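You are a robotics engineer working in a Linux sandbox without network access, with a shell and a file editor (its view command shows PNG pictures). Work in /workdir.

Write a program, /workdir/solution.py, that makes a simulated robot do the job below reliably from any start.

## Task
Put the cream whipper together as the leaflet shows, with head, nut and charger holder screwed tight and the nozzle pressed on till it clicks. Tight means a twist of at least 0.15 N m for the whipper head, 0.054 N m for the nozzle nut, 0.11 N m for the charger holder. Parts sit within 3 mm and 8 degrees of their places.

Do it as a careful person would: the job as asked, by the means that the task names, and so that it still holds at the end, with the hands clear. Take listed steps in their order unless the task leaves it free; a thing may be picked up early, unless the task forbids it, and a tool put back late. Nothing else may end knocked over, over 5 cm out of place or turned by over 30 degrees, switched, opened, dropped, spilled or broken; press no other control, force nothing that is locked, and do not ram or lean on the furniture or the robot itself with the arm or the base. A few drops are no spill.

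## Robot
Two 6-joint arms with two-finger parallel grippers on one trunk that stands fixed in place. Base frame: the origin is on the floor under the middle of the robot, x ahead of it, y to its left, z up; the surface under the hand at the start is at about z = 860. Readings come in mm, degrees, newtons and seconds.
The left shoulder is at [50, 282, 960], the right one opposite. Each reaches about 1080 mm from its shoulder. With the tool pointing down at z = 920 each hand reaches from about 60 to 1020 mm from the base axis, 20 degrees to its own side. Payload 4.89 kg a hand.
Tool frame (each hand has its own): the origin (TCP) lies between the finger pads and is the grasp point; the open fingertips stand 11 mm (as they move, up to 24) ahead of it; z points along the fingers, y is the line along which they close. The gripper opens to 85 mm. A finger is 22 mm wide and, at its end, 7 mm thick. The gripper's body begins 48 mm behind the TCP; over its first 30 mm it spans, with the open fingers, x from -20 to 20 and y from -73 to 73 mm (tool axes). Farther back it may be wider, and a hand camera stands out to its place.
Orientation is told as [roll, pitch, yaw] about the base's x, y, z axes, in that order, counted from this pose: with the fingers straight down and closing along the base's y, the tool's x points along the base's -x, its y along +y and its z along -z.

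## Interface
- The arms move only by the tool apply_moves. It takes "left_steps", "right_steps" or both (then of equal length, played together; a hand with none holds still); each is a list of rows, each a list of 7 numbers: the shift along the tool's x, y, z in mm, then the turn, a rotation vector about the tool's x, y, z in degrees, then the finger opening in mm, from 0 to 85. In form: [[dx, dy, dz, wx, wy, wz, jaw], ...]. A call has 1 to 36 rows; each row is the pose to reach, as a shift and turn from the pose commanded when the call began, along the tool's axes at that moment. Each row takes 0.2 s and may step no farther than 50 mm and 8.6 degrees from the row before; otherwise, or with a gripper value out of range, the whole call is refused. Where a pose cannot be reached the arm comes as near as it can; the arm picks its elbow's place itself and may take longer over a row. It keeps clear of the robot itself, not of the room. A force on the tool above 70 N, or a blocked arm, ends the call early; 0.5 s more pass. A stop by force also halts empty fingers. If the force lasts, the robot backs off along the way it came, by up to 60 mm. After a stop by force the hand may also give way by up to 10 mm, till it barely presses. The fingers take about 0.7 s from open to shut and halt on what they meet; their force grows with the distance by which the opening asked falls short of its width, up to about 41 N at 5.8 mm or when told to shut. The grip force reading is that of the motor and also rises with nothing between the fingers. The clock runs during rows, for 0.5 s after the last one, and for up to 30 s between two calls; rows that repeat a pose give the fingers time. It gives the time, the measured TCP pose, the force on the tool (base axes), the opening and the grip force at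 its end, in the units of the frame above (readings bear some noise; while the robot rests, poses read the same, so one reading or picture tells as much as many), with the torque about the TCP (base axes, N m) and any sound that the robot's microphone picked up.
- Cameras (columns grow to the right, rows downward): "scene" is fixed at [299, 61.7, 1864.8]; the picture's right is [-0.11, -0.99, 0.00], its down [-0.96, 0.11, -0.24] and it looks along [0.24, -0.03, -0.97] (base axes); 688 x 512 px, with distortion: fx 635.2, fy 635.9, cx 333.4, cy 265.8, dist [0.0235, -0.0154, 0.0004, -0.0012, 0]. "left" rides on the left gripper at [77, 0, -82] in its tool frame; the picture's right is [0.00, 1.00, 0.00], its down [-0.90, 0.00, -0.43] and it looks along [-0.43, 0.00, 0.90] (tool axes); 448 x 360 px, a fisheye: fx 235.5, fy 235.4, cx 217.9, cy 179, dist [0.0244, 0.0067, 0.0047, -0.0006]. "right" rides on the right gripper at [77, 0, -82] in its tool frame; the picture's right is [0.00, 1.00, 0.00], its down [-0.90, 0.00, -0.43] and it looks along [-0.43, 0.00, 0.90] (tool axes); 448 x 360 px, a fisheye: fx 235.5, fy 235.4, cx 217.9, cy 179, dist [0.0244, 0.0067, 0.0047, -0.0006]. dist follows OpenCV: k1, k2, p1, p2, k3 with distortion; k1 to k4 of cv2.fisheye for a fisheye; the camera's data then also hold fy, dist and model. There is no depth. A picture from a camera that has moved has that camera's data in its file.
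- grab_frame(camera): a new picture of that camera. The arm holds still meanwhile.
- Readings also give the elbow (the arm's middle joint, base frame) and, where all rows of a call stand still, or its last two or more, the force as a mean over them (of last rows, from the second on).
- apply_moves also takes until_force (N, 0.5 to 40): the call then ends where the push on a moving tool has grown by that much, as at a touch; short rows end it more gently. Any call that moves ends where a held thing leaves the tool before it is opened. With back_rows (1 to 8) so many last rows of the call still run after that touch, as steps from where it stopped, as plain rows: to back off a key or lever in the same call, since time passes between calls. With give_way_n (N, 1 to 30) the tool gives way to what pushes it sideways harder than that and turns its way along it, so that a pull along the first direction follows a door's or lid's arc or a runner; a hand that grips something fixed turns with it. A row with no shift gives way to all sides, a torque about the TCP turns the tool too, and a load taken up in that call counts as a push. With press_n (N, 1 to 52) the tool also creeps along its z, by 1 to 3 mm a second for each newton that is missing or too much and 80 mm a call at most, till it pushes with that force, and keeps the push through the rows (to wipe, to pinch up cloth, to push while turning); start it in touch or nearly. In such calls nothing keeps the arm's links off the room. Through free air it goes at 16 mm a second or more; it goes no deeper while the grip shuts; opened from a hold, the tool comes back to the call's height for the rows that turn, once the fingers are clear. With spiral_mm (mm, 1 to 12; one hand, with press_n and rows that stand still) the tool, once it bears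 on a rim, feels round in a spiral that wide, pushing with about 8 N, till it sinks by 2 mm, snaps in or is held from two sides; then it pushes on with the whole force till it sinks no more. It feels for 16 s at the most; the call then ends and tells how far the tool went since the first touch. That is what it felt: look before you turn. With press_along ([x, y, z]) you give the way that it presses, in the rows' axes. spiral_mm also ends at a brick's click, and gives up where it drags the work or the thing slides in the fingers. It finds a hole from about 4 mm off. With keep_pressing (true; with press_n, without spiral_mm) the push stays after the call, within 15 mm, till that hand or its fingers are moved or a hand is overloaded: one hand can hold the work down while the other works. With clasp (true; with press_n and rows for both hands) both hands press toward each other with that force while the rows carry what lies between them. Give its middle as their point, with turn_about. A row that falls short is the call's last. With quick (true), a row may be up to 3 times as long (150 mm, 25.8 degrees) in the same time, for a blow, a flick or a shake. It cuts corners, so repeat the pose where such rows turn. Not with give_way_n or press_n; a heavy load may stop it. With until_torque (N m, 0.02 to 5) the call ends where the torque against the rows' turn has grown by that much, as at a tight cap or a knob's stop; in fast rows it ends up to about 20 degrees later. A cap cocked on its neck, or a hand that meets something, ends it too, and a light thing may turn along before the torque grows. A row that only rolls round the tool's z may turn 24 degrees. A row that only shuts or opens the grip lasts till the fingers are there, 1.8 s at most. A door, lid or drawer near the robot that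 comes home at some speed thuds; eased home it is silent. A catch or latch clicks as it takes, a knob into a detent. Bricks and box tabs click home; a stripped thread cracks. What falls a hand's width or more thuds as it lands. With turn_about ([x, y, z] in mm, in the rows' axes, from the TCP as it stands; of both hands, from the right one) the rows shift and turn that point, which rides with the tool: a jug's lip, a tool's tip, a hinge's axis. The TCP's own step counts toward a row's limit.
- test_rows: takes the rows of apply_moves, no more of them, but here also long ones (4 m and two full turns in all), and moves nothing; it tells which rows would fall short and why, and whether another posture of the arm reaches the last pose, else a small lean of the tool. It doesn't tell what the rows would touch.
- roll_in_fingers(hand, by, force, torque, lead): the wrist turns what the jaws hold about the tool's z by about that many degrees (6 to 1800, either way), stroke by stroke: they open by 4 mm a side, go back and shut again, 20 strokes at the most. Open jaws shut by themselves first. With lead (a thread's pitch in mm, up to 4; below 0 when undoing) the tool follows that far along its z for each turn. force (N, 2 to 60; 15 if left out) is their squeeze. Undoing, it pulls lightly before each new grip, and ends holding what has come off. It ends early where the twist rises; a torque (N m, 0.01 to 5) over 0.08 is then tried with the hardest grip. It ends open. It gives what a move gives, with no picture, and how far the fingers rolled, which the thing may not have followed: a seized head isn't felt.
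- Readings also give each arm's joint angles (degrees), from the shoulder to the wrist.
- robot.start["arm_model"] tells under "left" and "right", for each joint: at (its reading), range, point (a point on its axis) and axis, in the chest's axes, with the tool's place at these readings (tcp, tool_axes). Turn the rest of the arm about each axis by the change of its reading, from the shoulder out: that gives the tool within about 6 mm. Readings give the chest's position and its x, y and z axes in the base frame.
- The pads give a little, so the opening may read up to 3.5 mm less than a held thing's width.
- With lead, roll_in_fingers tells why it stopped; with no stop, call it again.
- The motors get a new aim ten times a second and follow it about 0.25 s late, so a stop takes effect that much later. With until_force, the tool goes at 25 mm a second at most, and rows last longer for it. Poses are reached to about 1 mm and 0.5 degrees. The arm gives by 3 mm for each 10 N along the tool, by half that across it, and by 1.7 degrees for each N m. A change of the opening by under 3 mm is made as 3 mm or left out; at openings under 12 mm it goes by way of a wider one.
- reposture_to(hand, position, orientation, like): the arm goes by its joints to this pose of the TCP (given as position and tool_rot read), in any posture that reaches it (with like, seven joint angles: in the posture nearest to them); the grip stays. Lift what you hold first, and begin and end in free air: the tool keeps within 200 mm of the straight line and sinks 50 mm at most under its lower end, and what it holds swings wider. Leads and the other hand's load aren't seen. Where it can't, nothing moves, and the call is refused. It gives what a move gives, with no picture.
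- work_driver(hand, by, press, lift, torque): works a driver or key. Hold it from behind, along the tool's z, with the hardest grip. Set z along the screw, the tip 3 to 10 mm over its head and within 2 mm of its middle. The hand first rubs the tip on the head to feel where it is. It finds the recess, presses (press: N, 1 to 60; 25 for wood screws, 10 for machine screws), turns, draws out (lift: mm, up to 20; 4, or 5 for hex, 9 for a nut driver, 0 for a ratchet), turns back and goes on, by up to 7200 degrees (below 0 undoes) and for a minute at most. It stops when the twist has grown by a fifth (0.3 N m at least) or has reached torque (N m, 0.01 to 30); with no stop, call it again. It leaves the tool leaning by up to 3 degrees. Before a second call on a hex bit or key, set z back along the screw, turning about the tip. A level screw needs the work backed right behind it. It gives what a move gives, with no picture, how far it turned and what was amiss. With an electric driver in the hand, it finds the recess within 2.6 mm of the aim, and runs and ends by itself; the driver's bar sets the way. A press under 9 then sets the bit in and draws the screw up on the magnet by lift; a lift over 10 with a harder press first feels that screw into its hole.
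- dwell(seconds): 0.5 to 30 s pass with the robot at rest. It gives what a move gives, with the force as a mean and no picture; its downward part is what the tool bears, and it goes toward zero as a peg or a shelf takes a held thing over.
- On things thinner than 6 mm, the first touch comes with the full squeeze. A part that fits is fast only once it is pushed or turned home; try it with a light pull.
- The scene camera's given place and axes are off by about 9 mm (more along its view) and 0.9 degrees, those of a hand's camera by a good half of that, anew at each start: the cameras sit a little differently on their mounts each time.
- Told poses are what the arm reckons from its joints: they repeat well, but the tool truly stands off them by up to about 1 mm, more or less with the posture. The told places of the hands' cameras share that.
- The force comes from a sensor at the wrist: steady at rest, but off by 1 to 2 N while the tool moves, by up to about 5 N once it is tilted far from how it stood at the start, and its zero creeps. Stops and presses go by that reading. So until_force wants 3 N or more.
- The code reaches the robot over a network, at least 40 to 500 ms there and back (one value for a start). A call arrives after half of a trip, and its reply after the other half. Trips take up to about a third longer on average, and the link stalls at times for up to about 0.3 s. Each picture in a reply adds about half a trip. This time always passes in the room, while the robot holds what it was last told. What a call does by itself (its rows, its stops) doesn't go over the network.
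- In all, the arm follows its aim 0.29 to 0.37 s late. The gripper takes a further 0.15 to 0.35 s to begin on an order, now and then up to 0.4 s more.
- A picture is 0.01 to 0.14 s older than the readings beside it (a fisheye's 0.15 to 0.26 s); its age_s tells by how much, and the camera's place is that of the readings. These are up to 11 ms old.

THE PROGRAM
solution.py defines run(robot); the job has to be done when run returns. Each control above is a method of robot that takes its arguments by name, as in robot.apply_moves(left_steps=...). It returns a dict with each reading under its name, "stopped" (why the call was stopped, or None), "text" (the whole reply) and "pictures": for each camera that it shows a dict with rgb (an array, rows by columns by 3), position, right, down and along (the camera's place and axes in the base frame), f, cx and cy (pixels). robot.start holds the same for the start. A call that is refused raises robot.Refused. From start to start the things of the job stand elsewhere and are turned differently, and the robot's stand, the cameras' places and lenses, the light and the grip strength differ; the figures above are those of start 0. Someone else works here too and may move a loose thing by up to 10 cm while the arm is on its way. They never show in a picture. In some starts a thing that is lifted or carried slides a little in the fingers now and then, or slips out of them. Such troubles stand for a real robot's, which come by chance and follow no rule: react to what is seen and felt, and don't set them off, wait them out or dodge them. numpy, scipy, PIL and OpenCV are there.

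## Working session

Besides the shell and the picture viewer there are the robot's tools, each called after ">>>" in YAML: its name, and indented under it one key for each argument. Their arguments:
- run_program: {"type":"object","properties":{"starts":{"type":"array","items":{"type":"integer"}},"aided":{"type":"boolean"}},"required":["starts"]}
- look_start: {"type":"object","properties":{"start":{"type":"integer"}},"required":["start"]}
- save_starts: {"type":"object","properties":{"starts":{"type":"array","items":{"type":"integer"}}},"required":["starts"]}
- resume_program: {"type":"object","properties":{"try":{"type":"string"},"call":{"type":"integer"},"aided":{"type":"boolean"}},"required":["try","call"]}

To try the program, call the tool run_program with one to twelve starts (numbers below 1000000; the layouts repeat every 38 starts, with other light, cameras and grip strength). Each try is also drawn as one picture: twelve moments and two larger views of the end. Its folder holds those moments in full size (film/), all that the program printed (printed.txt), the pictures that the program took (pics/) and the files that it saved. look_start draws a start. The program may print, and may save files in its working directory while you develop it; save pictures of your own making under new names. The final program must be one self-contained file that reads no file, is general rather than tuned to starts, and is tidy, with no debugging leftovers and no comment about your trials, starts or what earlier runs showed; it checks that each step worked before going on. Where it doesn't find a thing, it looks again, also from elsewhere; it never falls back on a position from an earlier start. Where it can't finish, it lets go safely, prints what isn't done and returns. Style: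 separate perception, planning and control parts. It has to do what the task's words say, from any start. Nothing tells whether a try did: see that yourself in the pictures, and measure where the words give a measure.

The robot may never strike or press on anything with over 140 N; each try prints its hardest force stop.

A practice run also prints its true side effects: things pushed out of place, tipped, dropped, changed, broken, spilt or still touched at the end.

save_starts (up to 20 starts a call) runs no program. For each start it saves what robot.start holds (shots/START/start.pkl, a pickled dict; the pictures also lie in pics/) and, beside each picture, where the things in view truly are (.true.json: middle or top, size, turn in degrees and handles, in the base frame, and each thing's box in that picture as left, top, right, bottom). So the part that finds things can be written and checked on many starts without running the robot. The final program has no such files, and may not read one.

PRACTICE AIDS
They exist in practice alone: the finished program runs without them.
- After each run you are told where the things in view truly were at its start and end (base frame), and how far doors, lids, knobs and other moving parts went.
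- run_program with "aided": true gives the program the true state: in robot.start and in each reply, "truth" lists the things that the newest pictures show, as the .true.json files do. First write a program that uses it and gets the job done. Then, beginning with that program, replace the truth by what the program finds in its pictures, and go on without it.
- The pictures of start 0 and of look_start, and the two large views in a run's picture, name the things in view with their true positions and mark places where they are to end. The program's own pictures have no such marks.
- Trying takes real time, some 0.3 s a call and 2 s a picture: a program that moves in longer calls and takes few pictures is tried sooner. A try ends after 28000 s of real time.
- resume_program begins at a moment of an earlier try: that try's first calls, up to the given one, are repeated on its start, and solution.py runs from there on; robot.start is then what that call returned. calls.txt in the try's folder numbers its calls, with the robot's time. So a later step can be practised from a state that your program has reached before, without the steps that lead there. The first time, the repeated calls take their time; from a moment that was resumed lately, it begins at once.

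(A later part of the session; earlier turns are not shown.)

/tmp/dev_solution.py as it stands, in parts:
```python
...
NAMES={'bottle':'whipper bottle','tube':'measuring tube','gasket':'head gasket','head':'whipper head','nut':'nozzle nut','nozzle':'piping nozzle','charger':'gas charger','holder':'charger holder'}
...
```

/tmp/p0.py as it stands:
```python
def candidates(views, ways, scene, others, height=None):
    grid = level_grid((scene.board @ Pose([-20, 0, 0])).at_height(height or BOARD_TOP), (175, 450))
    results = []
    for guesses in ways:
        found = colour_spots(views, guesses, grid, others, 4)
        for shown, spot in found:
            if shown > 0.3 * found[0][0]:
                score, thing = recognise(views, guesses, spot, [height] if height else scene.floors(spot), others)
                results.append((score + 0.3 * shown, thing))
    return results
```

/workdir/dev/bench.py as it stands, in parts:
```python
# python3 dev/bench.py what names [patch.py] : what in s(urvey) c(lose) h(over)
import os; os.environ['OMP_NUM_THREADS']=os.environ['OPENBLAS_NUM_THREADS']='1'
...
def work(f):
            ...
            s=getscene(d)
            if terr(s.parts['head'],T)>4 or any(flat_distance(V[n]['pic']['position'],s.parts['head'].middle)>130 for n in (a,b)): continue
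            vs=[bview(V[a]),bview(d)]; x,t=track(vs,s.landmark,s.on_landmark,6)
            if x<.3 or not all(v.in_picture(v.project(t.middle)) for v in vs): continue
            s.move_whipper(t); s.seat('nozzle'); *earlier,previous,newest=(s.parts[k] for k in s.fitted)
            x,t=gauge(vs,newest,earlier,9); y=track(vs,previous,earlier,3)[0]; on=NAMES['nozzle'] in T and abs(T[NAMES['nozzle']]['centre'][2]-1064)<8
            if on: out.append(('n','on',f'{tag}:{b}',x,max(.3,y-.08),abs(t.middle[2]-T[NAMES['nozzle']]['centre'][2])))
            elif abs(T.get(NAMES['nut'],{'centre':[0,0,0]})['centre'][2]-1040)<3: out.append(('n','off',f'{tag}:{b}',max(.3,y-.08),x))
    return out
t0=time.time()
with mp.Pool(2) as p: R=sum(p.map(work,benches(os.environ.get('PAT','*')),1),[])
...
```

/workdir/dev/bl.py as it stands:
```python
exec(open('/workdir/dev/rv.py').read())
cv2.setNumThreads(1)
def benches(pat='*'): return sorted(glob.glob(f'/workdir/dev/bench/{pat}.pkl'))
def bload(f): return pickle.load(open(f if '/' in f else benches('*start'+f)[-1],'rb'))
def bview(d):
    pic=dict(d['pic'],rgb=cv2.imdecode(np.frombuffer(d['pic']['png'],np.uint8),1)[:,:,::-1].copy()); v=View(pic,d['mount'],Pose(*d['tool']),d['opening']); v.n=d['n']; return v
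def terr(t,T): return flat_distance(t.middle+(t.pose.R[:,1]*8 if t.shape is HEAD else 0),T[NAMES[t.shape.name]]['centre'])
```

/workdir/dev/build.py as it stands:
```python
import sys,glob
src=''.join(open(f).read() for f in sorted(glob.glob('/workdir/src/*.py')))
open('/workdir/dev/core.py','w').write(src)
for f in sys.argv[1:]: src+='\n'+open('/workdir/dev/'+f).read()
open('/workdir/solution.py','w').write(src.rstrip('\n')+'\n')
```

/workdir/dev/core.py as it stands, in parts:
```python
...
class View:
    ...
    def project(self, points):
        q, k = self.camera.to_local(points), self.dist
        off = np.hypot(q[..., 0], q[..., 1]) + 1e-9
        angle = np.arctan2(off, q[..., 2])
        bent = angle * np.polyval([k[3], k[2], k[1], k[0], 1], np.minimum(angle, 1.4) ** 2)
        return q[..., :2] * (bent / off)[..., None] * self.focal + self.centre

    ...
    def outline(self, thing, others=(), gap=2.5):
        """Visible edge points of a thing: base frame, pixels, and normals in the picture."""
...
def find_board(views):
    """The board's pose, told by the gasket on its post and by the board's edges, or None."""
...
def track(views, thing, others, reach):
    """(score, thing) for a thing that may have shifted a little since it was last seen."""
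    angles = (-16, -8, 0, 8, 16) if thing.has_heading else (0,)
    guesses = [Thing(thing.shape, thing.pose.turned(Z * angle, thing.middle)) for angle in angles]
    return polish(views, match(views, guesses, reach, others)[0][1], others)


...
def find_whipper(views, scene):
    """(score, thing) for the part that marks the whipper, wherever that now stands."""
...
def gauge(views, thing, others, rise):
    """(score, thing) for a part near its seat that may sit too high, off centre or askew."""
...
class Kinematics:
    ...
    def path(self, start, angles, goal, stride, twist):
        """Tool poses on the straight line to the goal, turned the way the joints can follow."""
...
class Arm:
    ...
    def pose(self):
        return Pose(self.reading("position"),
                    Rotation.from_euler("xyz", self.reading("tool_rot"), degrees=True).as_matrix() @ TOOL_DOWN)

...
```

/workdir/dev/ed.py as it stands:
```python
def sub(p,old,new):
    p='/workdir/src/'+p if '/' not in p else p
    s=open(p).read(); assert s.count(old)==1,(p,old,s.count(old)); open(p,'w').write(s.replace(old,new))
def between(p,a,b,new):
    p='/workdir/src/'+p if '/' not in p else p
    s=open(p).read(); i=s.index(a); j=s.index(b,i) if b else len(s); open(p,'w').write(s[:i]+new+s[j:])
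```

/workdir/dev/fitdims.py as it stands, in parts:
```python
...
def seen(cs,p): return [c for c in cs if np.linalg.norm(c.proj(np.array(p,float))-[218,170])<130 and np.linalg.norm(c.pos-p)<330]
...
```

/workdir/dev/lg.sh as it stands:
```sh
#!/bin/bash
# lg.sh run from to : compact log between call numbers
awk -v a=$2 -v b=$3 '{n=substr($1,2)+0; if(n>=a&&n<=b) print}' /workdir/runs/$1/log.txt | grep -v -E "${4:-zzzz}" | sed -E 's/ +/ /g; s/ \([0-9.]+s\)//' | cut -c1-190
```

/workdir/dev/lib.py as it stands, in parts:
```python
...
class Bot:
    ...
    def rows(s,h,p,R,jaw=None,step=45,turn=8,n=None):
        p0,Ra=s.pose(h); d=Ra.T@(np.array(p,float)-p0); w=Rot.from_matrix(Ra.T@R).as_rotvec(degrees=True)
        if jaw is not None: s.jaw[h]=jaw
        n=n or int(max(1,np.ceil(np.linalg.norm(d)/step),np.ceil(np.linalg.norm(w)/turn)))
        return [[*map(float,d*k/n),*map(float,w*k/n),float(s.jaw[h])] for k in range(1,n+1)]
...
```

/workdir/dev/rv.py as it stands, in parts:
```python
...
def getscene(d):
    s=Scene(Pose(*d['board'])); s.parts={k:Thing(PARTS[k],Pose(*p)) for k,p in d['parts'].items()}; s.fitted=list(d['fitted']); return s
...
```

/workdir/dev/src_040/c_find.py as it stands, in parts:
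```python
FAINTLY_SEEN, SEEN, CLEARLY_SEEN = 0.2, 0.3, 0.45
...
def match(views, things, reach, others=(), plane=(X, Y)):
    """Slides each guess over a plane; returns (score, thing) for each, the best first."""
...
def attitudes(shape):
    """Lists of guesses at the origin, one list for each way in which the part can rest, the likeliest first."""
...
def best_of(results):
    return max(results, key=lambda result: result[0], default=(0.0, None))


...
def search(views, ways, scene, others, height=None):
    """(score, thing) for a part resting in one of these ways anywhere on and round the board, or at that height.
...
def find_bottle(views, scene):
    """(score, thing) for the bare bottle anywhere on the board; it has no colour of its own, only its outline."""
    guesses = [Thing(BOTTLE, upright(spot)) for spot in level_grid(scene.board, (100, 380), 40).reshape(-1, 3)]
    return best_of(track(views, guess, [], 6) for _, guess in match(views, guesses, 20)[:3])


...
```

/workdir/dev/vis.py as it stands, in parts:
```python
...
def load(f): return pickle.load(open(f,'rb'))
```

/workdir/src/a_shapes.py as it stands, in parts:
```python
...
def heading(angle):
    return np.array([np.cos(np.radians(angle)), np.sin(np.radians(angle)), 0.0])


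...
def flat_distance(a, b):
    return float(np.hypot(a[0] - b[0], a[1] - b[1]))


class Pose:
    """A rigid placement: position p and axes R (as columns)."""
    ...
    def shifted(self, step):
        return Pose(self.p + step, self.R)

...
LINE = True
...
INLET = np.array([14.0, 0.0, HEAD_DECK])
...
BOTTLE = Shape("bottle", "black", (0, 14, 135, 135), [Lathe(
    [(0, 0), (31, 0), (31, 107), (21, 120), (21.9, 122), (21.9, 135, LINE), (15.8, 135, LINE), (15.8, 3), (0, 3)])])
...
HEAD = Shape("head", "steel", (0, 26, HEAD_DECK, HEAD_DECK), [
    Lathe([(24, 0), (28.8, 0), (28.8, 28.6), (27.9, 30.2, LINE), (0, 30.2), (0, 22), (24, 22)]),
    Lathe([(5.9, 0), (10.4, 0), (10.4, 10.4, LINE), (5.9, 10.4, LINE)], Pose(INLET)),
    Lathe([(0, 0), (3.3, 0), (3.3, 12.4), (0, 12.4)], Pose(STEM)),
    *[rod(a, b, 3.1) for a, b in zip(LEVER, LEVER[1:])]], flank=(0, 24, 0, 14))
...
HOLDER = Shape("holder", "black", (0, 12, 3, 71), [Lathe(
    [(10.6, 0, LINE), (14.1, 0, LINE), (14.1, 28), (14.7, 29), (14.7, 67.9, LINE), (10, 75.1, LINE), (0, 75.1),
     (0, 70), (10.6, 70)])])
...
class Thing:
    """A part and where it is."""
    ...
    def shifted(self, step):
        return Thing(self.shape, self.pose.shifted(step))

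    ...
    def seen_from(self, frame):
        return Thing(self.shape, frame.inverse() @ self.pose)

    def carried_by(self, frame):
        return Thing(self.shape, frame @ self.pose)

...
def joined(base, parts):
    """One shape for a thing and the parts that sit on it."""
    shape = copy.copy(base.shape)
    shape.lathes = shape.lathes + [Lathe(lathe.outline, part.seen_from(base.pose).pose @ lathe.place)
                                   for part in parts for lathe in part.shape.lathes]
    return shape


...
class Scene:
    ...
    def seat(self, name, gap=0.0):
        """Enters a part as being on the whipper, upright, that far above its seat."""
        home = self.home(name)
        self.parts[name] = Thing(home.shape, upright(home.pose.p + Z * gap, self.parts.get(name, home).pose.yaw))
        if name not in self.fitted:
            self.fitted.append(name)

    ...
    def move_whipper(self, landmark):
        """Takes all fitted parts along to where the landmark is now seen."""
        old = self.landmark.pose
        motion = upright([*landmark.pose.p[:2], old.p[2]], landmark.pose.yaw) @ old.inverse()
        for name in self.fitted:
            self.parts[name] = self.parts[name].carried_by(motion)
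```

View /tmp/m.png

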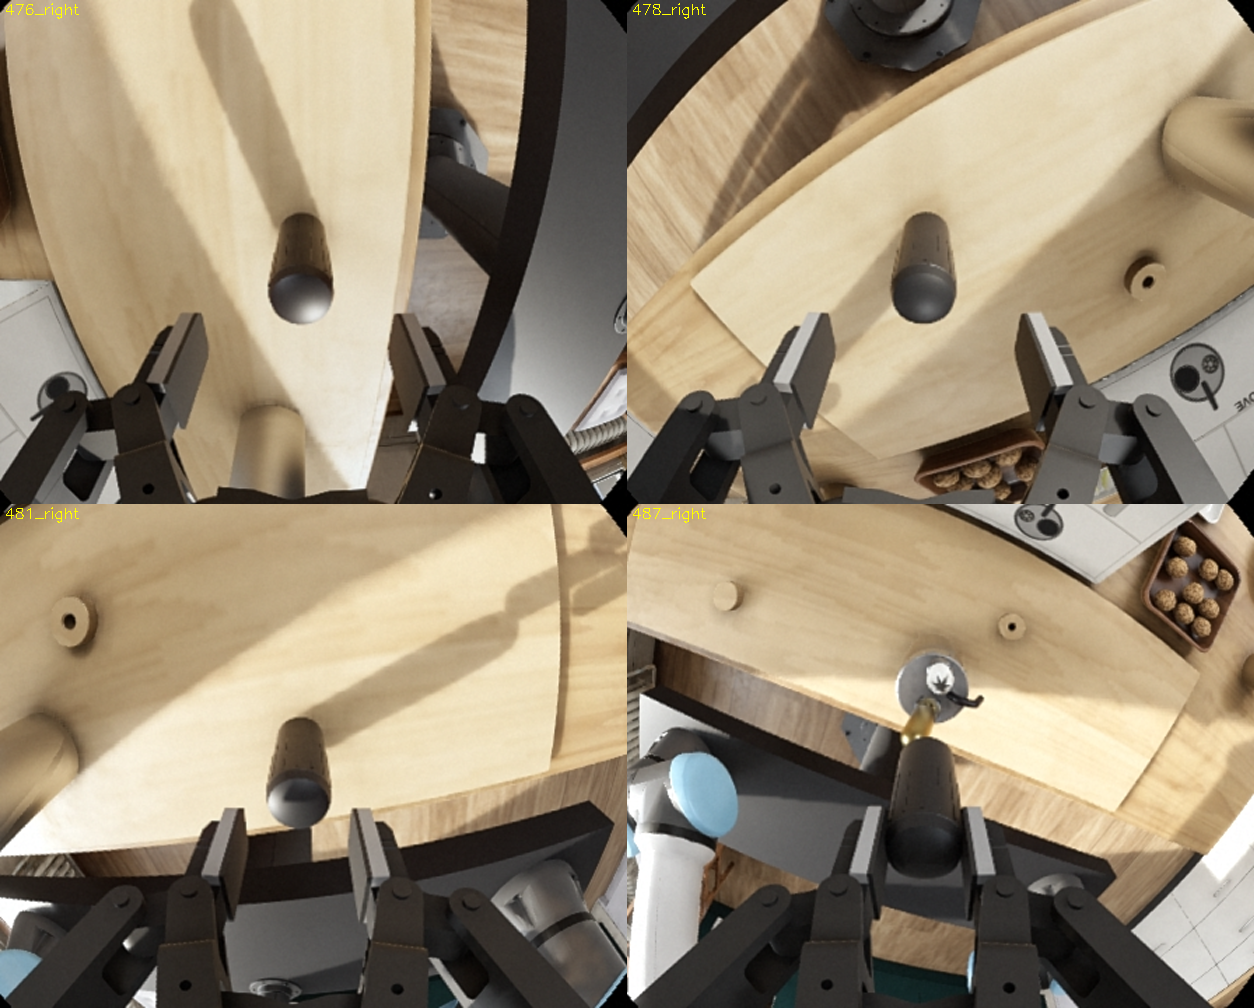

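```bash
cd /workdir && dev/lg.sh 038_start88 600 645 'recognise' | cut -c1-190; echo; dev/lg.sh 035_start78 560 588 'recognise' | cut -c1-190; sed -n '/^def viewpoints/,/^def standing_grasp/p' src/e_plan.py
```

```text
[600 1274] mv r 1 [515.8, -241.9, 936.5] -119.9 F [-0.7, -0.1, -1.1] Tz 0.04 w 40.3 
[602 1277] track [602] 0.59 holder [ 493.2 -270.8 886.7] az52 | true d[-0.1 0.2] z[869.0, 903.0] tilt90
[603 1279] mv r 9 until_for=6 [508.3, -251.1, 903.2] -128.2 F [-1.5, -1.0, -0.8] Tz 0.1 w 40.3 
[604 1281] mv r 1 [508.3, -251.0, 903.2] -128.2 F [-1.3, -0.8, -0.8] Tz 0.09 w 28.5 
[605 1282] > set_down
[607 1292] mv r 16 until_for=3.0 [407.9, -163.1, 897.0] 15.3 F [-1.8, -0.4, -2.3] Tz 0.1 w 28.5 stopped in row 14 (right hand): the force on 
[609 1294] mv r 1 [407.1, -162.7, 896.9] 15.3 F [-1.8, -0.4, -2.6] Tz 0.1 w 40.3 
[610 1296] > handle holder
[610 1296] plan_handling holder right merit 13.1 [ 391.9 -167.4 949.8] yaw170 ax[ 0. 0. -1.] -> None
[611 1298] mv r 1 [407.1, -162.8, 985.1] 15.3 F [-2.0, -0.7, -2.9] Tz 0.05 w 70.4 
[615 1307] find_whipper [613, 615] 0.64 head [448.5 20.8 997. ] yaw-63 tilt0.0 | true d[-0.4 0.4] z[997.0, 1041.0] tilt0
[619 1315] plan_handling holder right merit 13.1 [ 389.7 -167.5 950.4] yaw170 ax[ 0. 0. -1.] -> None
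[620 1317] mv r 1 [391.4, -167.3, 980.3] -30.0 F [-0.7, -0.4, -1.4] Tz 0.03 w 40.3 
[622 1324] track [622] 0.55 holder [ 388.9 -167.4 872. ] yaw0 tilt0.0 | true d[-1.1 0.6] z[872.0, 947.0] tilt0
[623 1326] mv r 9 until_for=6 [389.5, -167.2, 950.5] 169.8 F [-0.6, -0.1, -0.7] Tz 0.04 w 40.3 
[624 1328] mv r 1 [389.5, -167.2, 950.6] 169.8 F [-0.7, 0.1, -0.4] Tz 0.04 w 28.5 
[625 1329] > insert holder
[625 1329] plan_insertion [ 454.5 8.2 1105.6] yaw-160 ax[ 0. 0. -1.]
[625 1329] plan_ascent [ 517.2 78.6 1005.6] yaw-160 ax[ 0. 0. -1.]
[628 1340] track [628] 0.50 head [448.5 21.6 997. ] yaw-64 tilt0.0 | true d[-0.2 1.1] z[997.0, 1041.0] tilt0
[629 1349] mv r 36 until_for=3.0 [454.7, 8.4, 1138.5] -160.2 F [-0.3, -0.2, -0.9] Tz 0.03 w 26.7 
[630 1355] mv r 28 until_for=3.0 [454.7, 8.5, 1106.2] -160.2 F [-0.6, -0.1, -1.3] Tz 0.02 w 26.7 
[630 1355] !! in land the holder did not meet its seat
[630 1355] !! in insert the holder did not meet its seat
[630 1355] > free_hands
[631 1357] > set_down
[633 1366] mv r 16 until_for=3.0 [389.9, -167.2, 945.3] 170.0 F [-0.8, -0.4, -1.2] Tz 0.04 w 26.7 
[635 1368] TRUTH charger holder [391.0, -168.0, 930.0] -> [392.0, -161.0, 932.0] tilt 1
[635 1368] mv r 1 [389.9, -167.2, 945.2] 170.0 F [-0.9, -0.2, -1.1] Tz 0.04 w 40.0 
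[636 1370] TRUTH charger holder [392.0, -161.0, 932.0] -> [392.0, -161.0, 1015.0] tilt 1
[637 1372] TRUTH charger holder [392.0, -161.0, 1015.0] -> [392.0, -162.0, 1060.0] tilt 1
[637 1372] > fit charger
[637 1372] > finish charger
[638 1373] TRUTH charger holder [392.0, -162.0, 1060.0] -> [395.0, -147.0, 1066.0] tilt 1
[638 1373] mv r 1 [389.8, -167.4, 1073.3] 170.0 F [-1.0, -0.4, -1.7] Tz 0.02 w 70.1 
[639 1377] TRUTH gas charger [455.0, 8.0, 1059.0] -> [456.0, 12.0, 1059.0] tilt 10
[639 1377] TRUTH charger holder [395.0, -147.0, 1066.0] -> [498.0, -144.0, 886.0] tilt 90
[639 1377] mv r 15 [449.0, 21.3, 1102.9] 90.1 F [-1.1, -0.5, -0.9] Tz 0.05 w 70.1 heard: thud
[640 1377] TRUTH charger holder [498.0, -144.0, 886.0] -> [497.0, -148.0, 886.0] tilt 90
[641 1381] TRUTH charger holder [497.0, -148.0, 886.0] -> [495.0, -154.0, 886.0] tilt 89
[642 1381] find_whipper [640, 642] 0.64 head [448.6 20.7 997. ] yaw-64 tilt0.0 | true d[-0.2 0.3] z[997.0, 1041.0] tilt0
[642 1381] gauge [640, 642] 0.48 charger [ 455.2 9.9 1025.8] yaw-105 tilt3.9 | true d[ 0.2 -0.1] z[1026.0, 1093.0] tilt10
[642 1381] track [640, 642] 0.60 nozzle [ 441.1 35.8 1043. ] yaw15 tilt0.0 | true d[0.1 0.8] z[1043.0, 1081.0] tilt0
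[642 1381] !! in finish the charger is not on the whipper
[642 1381] > free_hands
[643 1383] > survey

[560 1222] mv r 1 [439.5, 15.6, 903.8] -170.8 F [0.2, -0.7, 1.2] Tz -0.02 w 26.8 
[561 1223] > set_down
[563 1233] mv r 16 until_for=3.0 [509.5, -34.8, 913.9] 0.1 F [-0.4, -2.5, 3.5] Tz -0.24 w 26.8 stopped in row 13 (right hand): the force on 
[565 1235] mv r 1 [509.5, -34.8, 913.9] 0.1 F [-0.4, -2.9, 2.5] Tz -0.27 w 40.0 
[566 1237] > handle holder
[566 1237] plan_handling holder left merit 12.6 [492.3 -35. 950.7] yaw120 ax[ 0. 0. -1.] -> None
[572 1250] find_whipper [570, 572] 0.57 head [501.9 135.4 997. ] yaw-164 tilt0.0 | true d[ 0.1 -0.3] z[997.0, 1041.0] tilt0
[576 1258] plan_handling holder left merit 12.6 [490.5 -35.3 950.4] yaw120 ax[ 0. 0. -1.] -> None
[577 1261] mv l 1 [492.3, -35.2, 981.7] -89.9 F [-0.1, 0.1, 0.4] Tz 0.0 w 40.3 
[579 1268] track [579] 0.61 holder [490.5 -34.7 872. ] yaw0 tilt0.0 | true d[-0.5 0.3] z[872.0, 947.0] tilt0
[580 1270] mv l 9 until_for=6 [490.3, -35.7, 950.9] 120.0 F [-0.4, 0.0, 0.6] Tz 0.0 w 40.3 
[581 1272] mv l 1 [490.3, -35.7, 951.1] 120.0 F [-0.3, -0.1, 0.7] Tz 0.0 w 28.8 
[582 1273] > insert holder
[582 1273] plan_insertion [ 488.6 131.4 1106.1] yaw150 ax[-0. 0. -1.]
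[582 1273] plan_ascent [586.6 104.5 976.1] yaw150 ax[-0. 0. -1.]
[585 1281] TRUTH gas charger [488.0, 132.0, 1059.0] -> [484.0, 134.0, 1059.0] tilt 12
[585 1281] mv l 1 [506.3, 126.8, 1184.9] 149.9 F [0.1, 0.3, 0.4] Tz -0.02 w 36.7 heard: thud
[585 1281] INJECTED DROP holder [506.3, 126.8, 1184.9]
[586 1282] mv l 1 [506.2, 126.7, 1184.9] 149.9 F [-0.1, 0.3, 0.4] Tz -0.02 w 0.0 
[586 1282] !! in insert the holder has slipped out
[586 1282] > free_hands
[587 1284] > survey
def viewpoints(arm, scene, thing, count):
    """Tool poses that show a thing close up from different sides, past whatever the hand holds."""
    obstacles = scene.obstacles()
    if thing.shape.name in scene.fitted:
        others, top = [], max(thing.top, scene.top - 25)
    else:
        others, top = scene.others(thing.shape.name), thing.top
    hang, back = (0, 0) if arm.load is None else (arm.load.top - 12, 45)
    best = (0, [])
    for rise in (35, 55, 80, 110, 145, 185):
        good = []
        for yaw in range(0, 360, 30):
            tool = tool_pose([*thing.middle[:2], top + hang + rise], yaw).shifted(heading(yaw) * back)
            hidden = np.any([other.hides(thing.face, tool.to_world(CAMERA_AT)) for other in others], axis=0)
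            if hidden.mean() < 0.2 and clearance(arm, tool, arm.opening, obstacles, arm.load) > 10:
                good.append((arm.kinematics.solve(tool)[5], tool))
        for choice in itertools.combinations(sorted(good, key=lambda entry: entry[0]), count):
            rolls = np.array([roll for roll, _ in choice])
            spread = min(np.diff(rolls).min(), 360 - np.ptp(rolls), 118) - np.abs(rolls).max() / 30
            best = max(best, (spread, choice), key=lambda entry: entry[0])
        if best[0] > 80:
            break
    if not best[1]:
        raise Setback(f"the {arm.name} camera gets no view of the {thing.shape.name}")
    choice = sorted(best[1], key=lambda entry: entry[0], reverse=bool(arm.angles[5] > 0))
    return [tool for _, tool in choice]


def standing_grasp(thing, yaw, lean=0.0, height=None):
```

```bash
cd /workdir && python3 - <<'EOF'
s=open('dev/bench.py').read()
s=s.replace("    return out\nt0","""    if 'g' in what:
        ns=sorted(V)
        for a,b in zip(ns,ns[1:]):
            d=V[b]; T=d['truth']; f=list(d['fitted'])
            if V[a]['fitted']!=d['fitted'] or b-a>4 or d['load'] or V[a]['arm']!=d['arm'] or f[-1]!='holder': continue
            s=getscene(d); vs=[bview(V[a]),bview(d)]; x,t=track(vs,s.landmark,s.on_landmark,6)
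            if x<.3: continue
            s.move_whipper(t); s.seat('holder'); e=terr(t,T); out.append(('g','head',f'{tag}:{b}',x,0,e))
            x,t=gauge(vs,s.parts['holder'],[s.parts[k] for k in s.fitted[:-2]],14)
            out.append(('g','holder',f'{tag}:{b}',x,0,abs(t.pose.p[2]-T[NAMES['holder']]['foot_top_z'][0])))
    return out
t0""")
open('dev/bench.py','w').write(s)
EOF
i=0; for top in "(14.7, 66.6, LINE), (10, 73.8, LINE), (0, 73.8)" "(14.7, 67.9, LINE), (10, 75.1, LINE), (0, 75.1)" "(14.7, 67.6, LINE), (12.8, 71.4), (8, 74.2), (0, 75.2)" "(14.7, 68.3, LINE), (10, 74), (0, 75.2)"; do echo "HOLDER.__init__('holder','black',(0,12,3,71),[Lathe([(10.6, 0, LINE), (14.1, 0, LINE), (14.1, 28), (14.7, 29), $top, (0, 70), (10.6, 70)])])" > /tmp/p6.py; echo $top; python3 dev/bench.py cg holder /tmp/p6.py | cut -c1-110; done
```

```text
(14.7, 66.6, LINE), (10, 73.8, LINE), (0, 73.8)
c holder 101 true [0.4  0.46 0.53 0.6 ] false [0.16 0.21 0.26] wrong 0 err [0.58 1.62 2.03] 39:458=0.40/0.13 1
g head 67 true [0.33 0.34 0.44 0.48] false [0. 0. 0.] wrong 0 err [0.61 1.47 1.76] 117:474=0.33/0.00 86:711=0.
g holder 67 true [0.36 0.4  0.45 0.49] false [0. 0. 0.] wrong 0 err [1.79 2.36 2.83] 117:445=0.36/0.00 117:474
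82s
(14.7, 67.9, LINE), (10, 75.1, LINE), (0, 75.1)
c holder 101 true [0.44 0.48 0.54 0.59] false [0.16 0.22 0.27] wrong 0 err [0.54 1.6  3.3 ] 39:458=0.44/0.12 1
g head 67 true [0.33 0.34 0.44 0.48] false [0. 0. 0.] wrong 0 err [0.61 1.47 1.76] 117:474=0.33/0.00 86:711=0.
g holder 67 true [0.36 0.4  0.46 0.49] false [0. 0. 0.] wrong 0 err [0.57 1.14 1.56] 117:445=0.36/0.00 117:474
83s
(14.7, 67.6, LINE), (12.8, 71.4), (8, 74.2), (0, 75.2)
c holder 101 true [0.47 0.52 0.58 0.63] false [0.16 0.22 0.27] wrong 0 err [0.6  1.5  3.51] 116:410=0.47/0.12 
g head 67 true [0.33 0.34 0.44 0.48] false [0. 0. 0.] wrong 0 err [0.61 1.47 1.76] 117:474=0.33/0.00 86:711=0.
g holder 67 true [0.39 0.43 0.48 0.52] false [0. 0. 0.] wrong 0 err [0.83 1.14 1.46] 117:445=0.39/0.00 117:474
81s
(14.7, 68.3, LINE), (10, 74), (0, 75.2)
c holder 101 true [0.45 0.52 0.57 0.63] false [0.16 0.22 0.28] wrong 0 err [0.55 1.28 1.65] 116:410=0.45/0.12 
g head 67 true [0.33 0.34 0.44 0.48] false [0. 0. 0.] wrong 0 err [0.61 1.47 1.76] 117:474=0.33/0.00 86:711=0.
g holder 67 true [0.38 0.41 0.48 0.52] false [0. 0. 0.] wrong 0 err [1.01 1.53 1.93] 117:445=0.38/0.00 117:474
81s
```

```bash
cd /workdir && python3 - <<'EOF'
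exec(open('dev/ed.py').read())
sub('a_shapes.py','(14.7, 67.9, LINE), (10, 75.1, LINE), (0, 75.1)','(14.7, 68.7, LINE), (10, 74.3), (0, 75.4)')
s=open('dev/bench.py').read()
s=s.replace("    return out\nt0","""    if 'w' in what:
        ns=sorted(V)
        for a,b in zip(ns,ns[1:]):
            d=V[b]; T=d['truth']; f=list(d['fitted'])
            if V[a]['fitted']!=d['fitted'] or b-a>4 or d['load'] or V[a]['arm']!=d['arm'] or f[-1] not in names: continue
            s=getscene(d); L=s.landmark
            if terr(L,T)>4 or NAMES[f[-1]] in T and terr(s.parts[f[-1]],T)>6 or any(flat_distance(V[n]['tool'][0],L.middle)>12 for n in (a,b)): continue
            vs=[bview(V[a]),bview(d)]; x,t=find_whipper(vs,s); e=terr(t,T)
            s.move_whipper(L.shifted(heading(b*77)*25)); y,u=track(vs,s.landmark,s.on_landmark,6); z,u=find_whipper(vs,s)
            out.append(('w',f[-1],f'{tag}:{b}',x,y,e)); out.append(('wfar',f[-1],f'{tag}:{b}',z,0,terr(u,T)))
    return out
t0""")
open('dev/bench.py','w').write(s)
EOF
python3 dev/build.py; python3 dev/bench.py cgw holder /tmp/p0.py; cat > /tmp/v4.py <<'EOF'
exec(open('/workdir/dev/bl.py').read())
R=pickle.load(open('/tmp/benchR.pkl','rb')); seen=set(); rows=[]
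for x in sorted([x for x in R if x[:2]==('g','head')],key=lambda x:x[3]):
    tag,n=x[2].split(':'); n=int(n)
    if tag in seen: continue
    seen.add(tag); B=bload(tag)
    if n not in B['V']: continue
    d=B['V'][n]; v=bview(d); s=getscene(d); _,t=track([v],s.landmark,s.on_landmark,4); p=v.project(t.middle)
    a=cv2.resize(cv2.getRectSubPix(v.rgb,(130,130),tuple(map(float,p))),None,fx=2,fy=2); b=a.copy()
    for q in v.outline(t,s.on_landmark)[1]: cv2.circle(b,tuple(int(k) for k in (q-p+65)*2),1,(255,0,0),-1)
    m=cv2.resize(cv2.getRectSubPix((v.colours['steel']*255).astype(np.uint8),(130,130),tuple(map(float,p))),None,fx=2,fy=2)
    rows.append(np.vstack([a,b,cv2.merge([m]*3)]))
    if len(rows)==4: break
cv2.imwrite('/tmp/m.png',np.hstack(rows)[:,:,::-1])
EOF
python3 /tmp/v4.py
```

```text
c holder 101 true [0.44 0.52 0.57 0.63] false [0.16 0.22 0.28] wrong 0 err [0.59 1.23 1.8 ] 116:410=0.44/0.12 39:458=0.47/0.13 125:408=0.57/0.22 119:699=0.54/0.18 119:668=0.54/0.18
g head 67 true [0.33 0.34 0.44 0.48] false [0. 0. 0.] wrong 0 err [0.61 1.47 1.76] 117:474=0.33/0.00 86:711=0.33/0.00 115:479=0.34/0.00 86:682=0.34/0.00 115:449=0.34/0.00
g holder 67 true [0.38 0.41 0.48 0.52] false [0. 0. 0.] wrong 0 err [0.59 1.22 1.57] 117:445=0.38/0.00 117:474=0.38/0.00 119:725=0.39/0.00 119:754=0.41/0.00 114:447=0.42/0.00
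w holder 66 true [0.33 0.34 0.45 0.48] false [0.1  0.21 0.26] wrong 0 err [0.6  1.4  1.52] 53:465=0.35/0.17 86:682=0.34/0.11 119:725=0.44/0.21 129:526=0.48/0.26 117:445=0.36/0.13
wfar holder 66 true [0.   0.08 0.4  0.45] false [0. 0. 0.] wrong 0 err [  0.65  25.05 126.7 ] 115:479=0.00/0.00 115:449=0.02/0.00 153:506=0.03/0.00 121:485=0.08/0.00 119:754=0.09/0.00
225s
```

View /tmp/m.png

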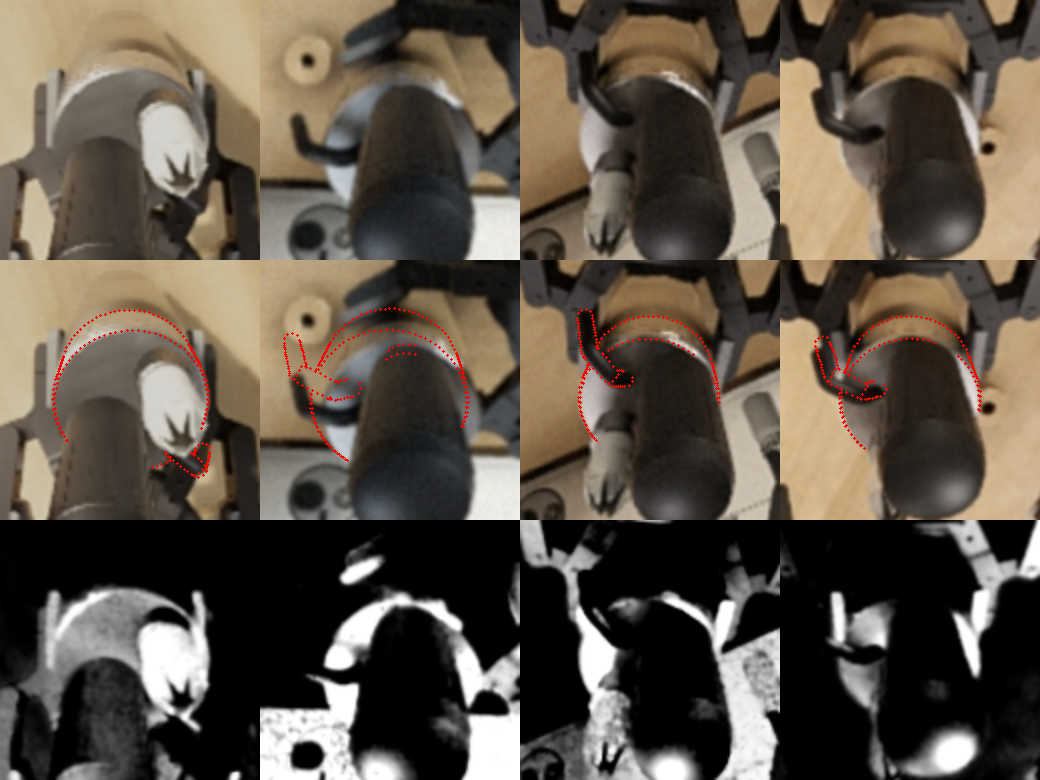

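```bash
cd /workdir && python3 - <<'EOF'
exec(open('dev/ed.py').read())
between('c_find.py','def find_whipper','def gauge','''def find_whipper(views, scene):
    """(score, thing) for the part that marks the whipper, wherever that now stands.

    Where that part shows poorly, the outlines of the parts that sit on it help.
    """
    landmark, covers = scene.landmark, scene.on_landmark
    plain, whole = track(views, landmark, covers, 6), joined(landmark, covers)
    if plain[0] >= CLEARLY_SEEN:
        return plain

    def whole_near(pose):
        score, seen = track(views, Thing(whole, pose), [c.seen_from(landmark.pose).carried_by(pose) for c in covers], 9)
        return score, Thing(landmark.shape, seen.pose)

    if landmark.shape is BOTTLE:
        _, lead = find_bottle(views, scene)
    else:
        _, lead = search(views, [next(attitudes(whole))], scene, [], landmark.pose.p[2])
    near = best_of([plain, whole_near(landmark.pose)])
    far = near if lead is None else whole_near(lead.pose)
    return far if far[0] > max(near[0], SEEN) + 0.05 else near


''')
EOF
python3 dev/build.py; python3 dev/bench.py w holder,charger,nozzle,nut /tmp/p0.py
```

```text
w charger 94 true [0.46 0.5  0.55 0.58] false [0.11 0.18 0.2 ] wrong 0 err [0.44 0.93 1.5 ] 114:415=0.48/0.16 133:401=0.53/0.19 39:454=0.46/0.11 152:442=0.55/0.17 152:401=0.55/0.17
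w holder 66 true [0.33 0.34 0.45 0.48] false [0.1  0.21 0.26] wrong 0 err [0.6  1.37 1.52] 53:465=0.35/0.17 86:682=0.34/0.11 119:725=0.44/0.21 129:526=0.48/0.26 117:445=0.36/0.13
w nozzle 109 true [0.49 0.54 0.61 0.62] false [0.15 0.23 0.26] wrong 0 err [0.48 1.4  1.57] 114:350=0.49/0.17 124:396=0.58/0.24 39:406=0.50/0.15 114:348=0.53/0.17 132:373=0.63/0.26
w nut 116 true [0.49 0.52 0.58 0.62] false [0.14 0.22 0.24] wrong 0 err [0.55 1.12 1.62] 128:222=0.53/0.22 114:218=0.50/0.16 124:373=0.58/0.21 114:269=0.53/0.16 153:252=0.55/0.18
wfar charger 94 true [0.1  0.17 0.51 0.54] false [0. 0. 0.] wrong 0 err [ 0.56 12.59 26.93] 41:390=0.10/0.00 86:653=0.10/0.00 86:567=0.11/0.00 86:591=0.14/0.00 41:367=0.14/0.00
wfar holder 66 true [0.02 0.06 0.38 0.43] false [0. 0. 0.] wrong 0 err [ 0.72 25.15 34.4 ] 114:476=0.02/0.00 115:449=0.02/0.00 115:479=0.04/0.00 117:474=0.06/0.00 86:711=0.07/0.00
wfar nozzle 109 true [0.09 0.51 0.58 0.59] false [0. 0. 0.] wrong 0 err [ 0.59  1.51 21.97] 39:408=0.09/0.00 114:350=0.48/0.00 39:406=0.48/0.00 39:410=0.48/0.00 115:372=0.50/0.00
wfar nut 116 true [0.47 0.5  0.56 0.59] false [0. 0. 0.] wrong 0 err [0.63 1.29 1.57] 51:360=0.47/0.00 116:259=0.47/0.00 116:323=0.47/0.00 115:264=0.49/0.00 128:222=0.49/0.00
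575s
```

```bash
cd /workdir && cat > /tmp/v5.py <<'EOF'
exec(open('/workdir/dev/bl.py').read())
R=pickle.load(open('/tmp/benchR.pkl','rb'))
for x in sorted([x for x in R if x[:2]==('w','holder')],key=lambda x:x[3]-x[4])[:12]:
    tag,n=x[2].split(':'); n=int(n); B=bload(tag); V=B['V']
    if n not in V: continue
    ns=sorted(V); vs=[bview(V[k]) for k in (ns[ns.index(n)-1],n)]; s=getscene(V[n]); T=V[n]['truth']; o=[x[2]]
    for off in (0,25,35,12):
        s=getscene(V[n]); s.seat('holder'); s.move_whipper(s.landmark.shifted(heading(n*77+off*9)*off)); L,C=s.landmark,s.on_landmark
        w=joined(L,C); w.colour='wood'
        for th in (L,Thing(w,L.pose)):
            a,t=track(vs,th,C,6); o.append(f'{a:.2f}'+(f'(e{terr(Thing(HEAD,t.pose),T):.1f} h{terr(Thing(HOLDER,t.pose@Pose(INLET)),T):.1f})' if off in(0,12) else ''))
        o.append('|')
    print(*o)
EOF
python3 /tmp/v5.py
```

```text
53:465 0.35(e0.8 h0.7) 0.43(e0.8 h0.7) | 0.14 0.08 | 0.03 0.09 | 0.19(e3.6 h3.7) 0.20(e3.7 h3.9) |
86:682 0.34(e0.6 h0.7) 0.31(e0.4 h0.5) | 0.04 0.12 | -0.04 -0.03 | 0.13(e4.5 h4.2) 0.15(e4.3 h4.1) |
119:725 0.43(e0.1 h0.3) 0.38(e0.1 h0.4) | 0.04 0.02 | -0.02 -0.00 | 0.21(e3.4 h2.0) 0.21(e5.3 h5.2) |
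129:526 0.48(e0.6 h0.3) 0.44(e0.6 h0.2) | 0.09 0.02 | 0.04 0.10 | 0.30(e2.0 h4.1) 0.26(e2.6 h3.0) |
117:445 0.36(e1.5 h0.7) 0.32(e1.1 h0.4) | 0.10 0.04 | -0.04 0.02 | 0.26(e3.6 h5.3) 0.20(e3.4 h7.3) |
153:536 0.45(e0.4 h0.9) 0.46(e0.2 h1.2) | 0.02 0.02 | 0.00 0.11 | 0.22(e5.1 h8.1) 0.14(e7.2 h4.5) |
120:470 0.41(e1.1 h0.9) 0.37(e1.0 h1.3) | 0.08 0.11 | 0.06 -0.01 | 0.33(e1.5 h1.5) 0.29(e2.0 h0.8) |
86:711 0.33(e0.5 h0.6) 0.33(e0.7 h0.5) | -0.00 0.00 | -0.01 0.02 | 0.19(e3.7 h3.5) 0.25(e4.7 h4.4) |
117:474 0.33(e0.3 h0.4) 0.33(e0.3 h0.5) | 0.01 0.02 | 0.03 0.02 | 0.18(e6.7 h4.8) 0.25(e5.2 h3.3) |
57:635 0.43(e0.8 h0.8) 0.36(e0.7 h0.8) | 0.15 0.03 | 0.08 0.09 | 0.46(e0.7 h0.8) 0.44(e0.7 h0.6) |
121:485 0.35(e1.5 h2.1) 0.30(e0.3 h0.4) | 0.06 0.02 | 0.06 0.06 | 0.19(e4.3 h2.9) 0.20(e4.7 h4.0) |
55:480 0.52(e1.0 h0.8) 0.47(e1.1 h1.0) | 0.19 0.09 | 0.15 0.13 | 0.33(e2.3 h4.1) 0.21(e3.5 h3.8) |
```

```bash
cd /workdir && python3 - <<'EOF'
exec(open('dev/ed.py').read())
between('c_find.py','def find_whipper','def gauge','''def find_whipper(views, scene):
    """(score, thing) for the part that marks the whipper, wherever that now stands.

    Where that part shows poorly, it counts in its favour if the parts on it show where they belong.
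    """
    landmark, covers = scene.landmark, scene.on_landmark

    def covers_at(pose):
        return [cover.seen_from(landmark.pose).carried_by(pose) for cover in covers]

    def look_near(pose, reach):
        score, seen = track(views, Thing(landmark.shape, pose), covers_at(pose), reach)
        support = match(views, covers_at(seen.pose), 1.5)[0][0] if covers and score < CLEARLY_SEEN else 0
        return score + 0.3 * support, seen

    near = look_near(landmark.pose, 6)
    if near[0] >= CLEARLY_SEEN:
        return near
    if landmark.shape is BOTTLE:
        _, lead = find_bottle(views, scene)
    else:
        _, lead = search(views, [next(attitudes(joined(landmark, covers)))], scene, [], landmark.pose.p[2])
    far = best_of(look_near(thing.pose, 6) for thing in (lead, look_near(landmark.pose, 30)[1]) if thing is not None)
    return far if far[0] > max(near[0], SEEN) + 0.05 else near


''')
EOF
python3 dev/build.py; python3 dev/bench.py w holder,charger /tmp/p0.py;  python3 dev/bench.py w bottle,tube,gasket,head /tmp/p0.py
```

```text
w charger 94 true [0.46 0.5  0.55 0.58] false [0.11 0.18 0.2 ] wrong 0 err [0.44 0.93 1.5 ] 114:415=0.48/0.16 133:401=0.53/0.19 39:454=0.46/0.11 152:442=0.55/0.17 152:401=0.55/0.17
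w holder 66 true [0.45 0.46 0.49 0.51] false [0.1  0.21 0.26] wrong 0 err [0.61 1.48 1.76] 129:526=0.48/0.26 57:635=0.48/0.20 55:480=0.52/0.23 126:467=0.51/0.21 118:433=0.52/0.21
wfar charger 94 true [0.47 0.5  0.55 0.58] false [0. 0. 0.] wrong 0 err [0.45 0.97 1.52] 39:454=0.47/0.00 115:418=0.48/0.00 114:415=0.48/0.00 39:432=0.48/0.00 114:374=0.50/0.00
wfar holder 66 true [0.46 0.47 0.48 0.52] false [0. 0. 0.] wrong 0 err [0.59 1.26 1.74] 49:578=0.46/0.00 114:447=0.46/0.00 117:474=0.46/0.00 49:548=0.47/0.00 57:664=0.47/0.00
287smultiprocessing.pool.RemoteTraceback: 
"""
Traceback (most recent call last):
  File "/workdir/dev/bench.py", line 69, in work
    s=getscene(d); L=s.landmark
                     ^^^^^^^^^^
  File "<string>", line 415, in landmark
  File "<string>", line 415, in <genexpr>
KeyError: 'bottle'
"""

The above exception was the direct cause of the following exception:

Traceback (most recent call last):
  File "/workdir/dev/bench.py", line 76, in <module>
    with mp.Pool(2) as p: R=sum(p.map(work,benches(os.environ.get('PAT','*')),1),[])
                                ~~~~~^^^^^^^^^^^^^^^^^^^^^^^^^^^^^^^^^^^^^^^^^^^
KeyError: 'bottle'
```

```bash
cd /workdir && sed -i "s/or f\[-1\] not in names: continue/or f[-1] not in names or 'bottle' not in d['parts'] or len(d['parts'])<3: continue/" dev/bench.py; python3 dev/bench.py w bottle,tube,gasket,head /tmp/p0.py; python3 - <<'EOF'
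import re,glob,numpy as np,collections
# margins of all other thresholds, from logs
D=collections.defaultdict(list)
for f in glob.glob('/workdir/runs/03[4689]_start*/log.txt'):
    L=open(f).read().split('\n')
    for i,l in enumerate(L):
        m=re.search(r'calibrate \[.*?\] ([\d.]+)',l)
        if m: D['calib'].append(float(m[1]))
        m=re.search(r'track \[\d+\] ([-\d.]+) (\w+)',l)
        if m and any('plan_ascent' in x for x in L[i-4:i]): D['overseat '+[x for x in L[:i] if '> insert' in x][-1].split()[-1]].append(float(m[1]))
np.set_printoptions(precision=2,suppress=True)
for k,v in D.items(): print(k,len(v),np.percentile(v,[0,5,25,50,100]))
EOF
```

```text
w bottle 73 true [0.45 0.48 0.63 0.65] false [0.1  0.16 0.18] wrong 0 err [0.44 1.06 1.26] 127:32=0.45/0.11 117:34=0.48/0.08 117:32=0.48/0.08 76:36=0.46/0.05 76:77=0.45/0.03
w gasket 145 true [0.81 0.81 0.83 0.84] false [0.02 0.08 0.14] wrong 0 err [0.48 1.   1.19] 123:96=0.82/0.13 123:98=0.81/0.09 126:96=0.86/0.14 131:115=0.82/0.08 82:131=0.85/0.10
w head 136 true [0.46 0.54 0.61 0.64] false [0.15 0.2  0.22] wrong 0 err [0.55 1.22 1.67] 39:163=0.54/0.16 114:137=0.53/0.14 127:258=0.47/0.07 127:134=0.46/0.06 127:419=0.47/0.07
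w tube 139 true [0.38 0.48 0.56 0.6 ] false [0.04 0.11 0.19] wrong 0 err [0.53 1.19 1.55] 51:98=0.50/0.19 127:59=0.38/0.05 51:59=0.51/0.10 39:86=0.42/0.01 127:57=0.45/0.04
wfar bottle 73 true [0.45 0.48 0.63 0.65] false [0. 0. 0.] wrong 0 err [0.44 1.06 1.26] 127:32=0.45/0.00 76:77=0.45/0.00 76:36=0.46/0.00 117:32=0.48/0.00 117:34=0.48/0.00
wfar gasket 145 true [0.81 0.81 0.83 0.84] false [0. 0. 0.] wrong 0 err [0.48 1.02 1.16] 117:93=0.81/0.00 114:100=0.81/0.00 117:97=0.81/0.00 114:98=0.81/0.00 123:98=0.81/0.00
wfar head 136 true [0.46 0.54 0.61 0.64] false [0. 0. 0.] wrong 0 err [0.57 1.21 1.69] 127:134=0.46/0.00 127:258=0.47/0.00 127:325=0.47/0.00 127:419=0.48/0.00 39:267=0.53/0.00
wfar tube 139 true [0.38 0.48 0.56 0.6 ] false [0. 0. 0.] wrong 0 err [0.51 1.23 1.53] 127:59=0.38/0.00 39:86=0.42/0.00 127:61=0.44/0.00 127:57=0.45/0.00 39:79=0.47/0.00
297s
calib 86 [0.75 0.8  0.82 0.85 0.92]
overseat tube 24 [0.35 0.36 0.4  0.42 0.48]
overseat gasket 40 [0.33 0.35 0.4  0.45 0.54]
overseat nut 34 [0.46 0.48 0.54 0.58 0.66]
overseat nozzle 30 [0.45 0.47 0.54 0.56 0.66]
overseat charger 30 [0.35 0.49 0.54 0.57 0.65]
overseat holder 32 [0.39 0.41 0.44 0.46 0.56]
overseat head 4 [0.61 0.61 0.62 0.62 0.64]
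```

```bash
cd /workdir && cat > /tmp/v6.py <<'EOF'
import os; os.environ['OMP_NUM_THREADS']=os.environ['OPENBLAS_NUM_THREADS']='1'
exec(open('/workdir/dev/bl.py').read())
import multiprocessing as mp
_b=best_of
def work(f):
    B=bload(f); V=B['V']; ns=sorted(V); n6=B['surveys'][0][:6]; T=V[ns[12]]['truth']; s=getscene(V[n6[0]]); r=[]
    for arm in('left','right'):
        vs=[bview(dict(V[n],mount=np.zeros(6))) for n in n6 if V[n]['arm']==arm]; r.append(find_bottle(vs,s))
    return B['run'],max([x for x,t in r if terr(t,T)<25],default=0),max([x for x,t in r if terr(t,T)>=25],default=0)
with mp.Pool(2) as p: R=p.map(work,benches(),1)
a=np.array([r[1:] for r in R]); print(np.percentile(a[:,0],[0,5,25,50]),a[:,1].max(),[(r[0],round(float(r[1]),2),round(float(r[2]),2)) for r in sorted(R,key=lambda r:r[1])[:6]])
EOF
python3 /tmp/v6.py; cat > /tmp/v7.py <<'EOF'
import os; os.environ['OMP_NUM_THREADS']=os.environ['OPENBLAS_NUM_THREADS']='1'
exec(open('/workdir/dev/bl.py').read())
import multiprocessing as mp
def best_of(r): return (0,sorted([round(float(x),2) for x,p in r if p is not None])[::-1])
def work(d): return d.split('/')[-1],find_board([load(f'{d}/pics/000_{a}.png') for a in('left','right')])
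ds={d.split('start')[-1]:d for d in sorted(glob.glob('/workdir/runs/0[34]*_start*')) if os.path.exists(d+'/pics/000_left.png')}
with mp.Pool(2) as p: R=p.map(work,list(ds.values()),1)
R.sort(key=lambda r:r[1][:1]); print(len(R),R[:8],R[len(R)//2])
EOF
python3 /tmp/v7.py
```

```text
[0.38 0.43 0.53 0.59] 0.28523112039075943 [('036_start76', 0.38, 0.0), ('038_start114', 0.4, 0.17), ('036_start51', 0.43, 0.23), ('039_start132', 0.43, 0.0), ('036_start86', 0.44, 0.0), ('039_start153', 0.45, 0.15)]
61 [('039_start128', [1.17, 1.16]), ('032_start42', [1.2, 1.04]), ('038_start116', [1.2, 1.05]), ('038_start122', [1.21, 1.04]), ('031_start44', [1.22, 0.94]), ('036_start80', [1.25, 1.14]), ('038_start117', [1.25, 1.06]), ('040_start155', [1.27, 1.09])] ('039_start129', [1.44, 1.37])
```

```bash
cd /workdir; python3 dev/build.py dbg.py log.py; python3 dev/check.py; timeout 500 python3 dev/pt.py 0 6 1 2>&1 | tail -8 | cut -c1-200
```

```text
checked 2123 lines
0 | tub:P13^25@70 gas:P2^44@90 hea:P12^67@108S25 nut:EP14^92@108S25 noz:EP14^80@90 cha:P13^55@70 hol:EP14^92@108S25 26s
1 noz:E | tub:P14^25@70 gas:P2^37@90 hea:P13^68@108S23 nut:R5EP13^85@108S24 noz:P13^25@90 cha:P14^55@70 hol:R5EP14^25@135S24 31s
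2 noz:E | tub:P14^25@70 gas:P4^37@90 hea:P14^80@108S23 nut:R5EP13^25@90S23 noz:P12^25@108 cha:P15^25@108 hol:EP13^25@90S25 26s
3 | tub:P12^25@70 gas:P3^37@90 hea:P14^55@108S23 nut:EP13^152@108S24 noz:EP13^25@108 cha:P13^25@108 hol:R6EP13^92@90S24 29s
4 | tub:P15^25@70 gas:P5^37@70 hea:P16^55@108S25 nut:EP14^92@135S25 noz:EP14^25@108 cha:P15^67@70 hol:EP14^140@90S25 25s
5 nut:R3 | tub:P13^25@70 gas:P2^37@90 hea:P12^25@135S23 nut:EP13^116@108S23 noz:R6EP15^25@90 cha:P14^55@70 hol:R5EP14^92@108S23 28s
```

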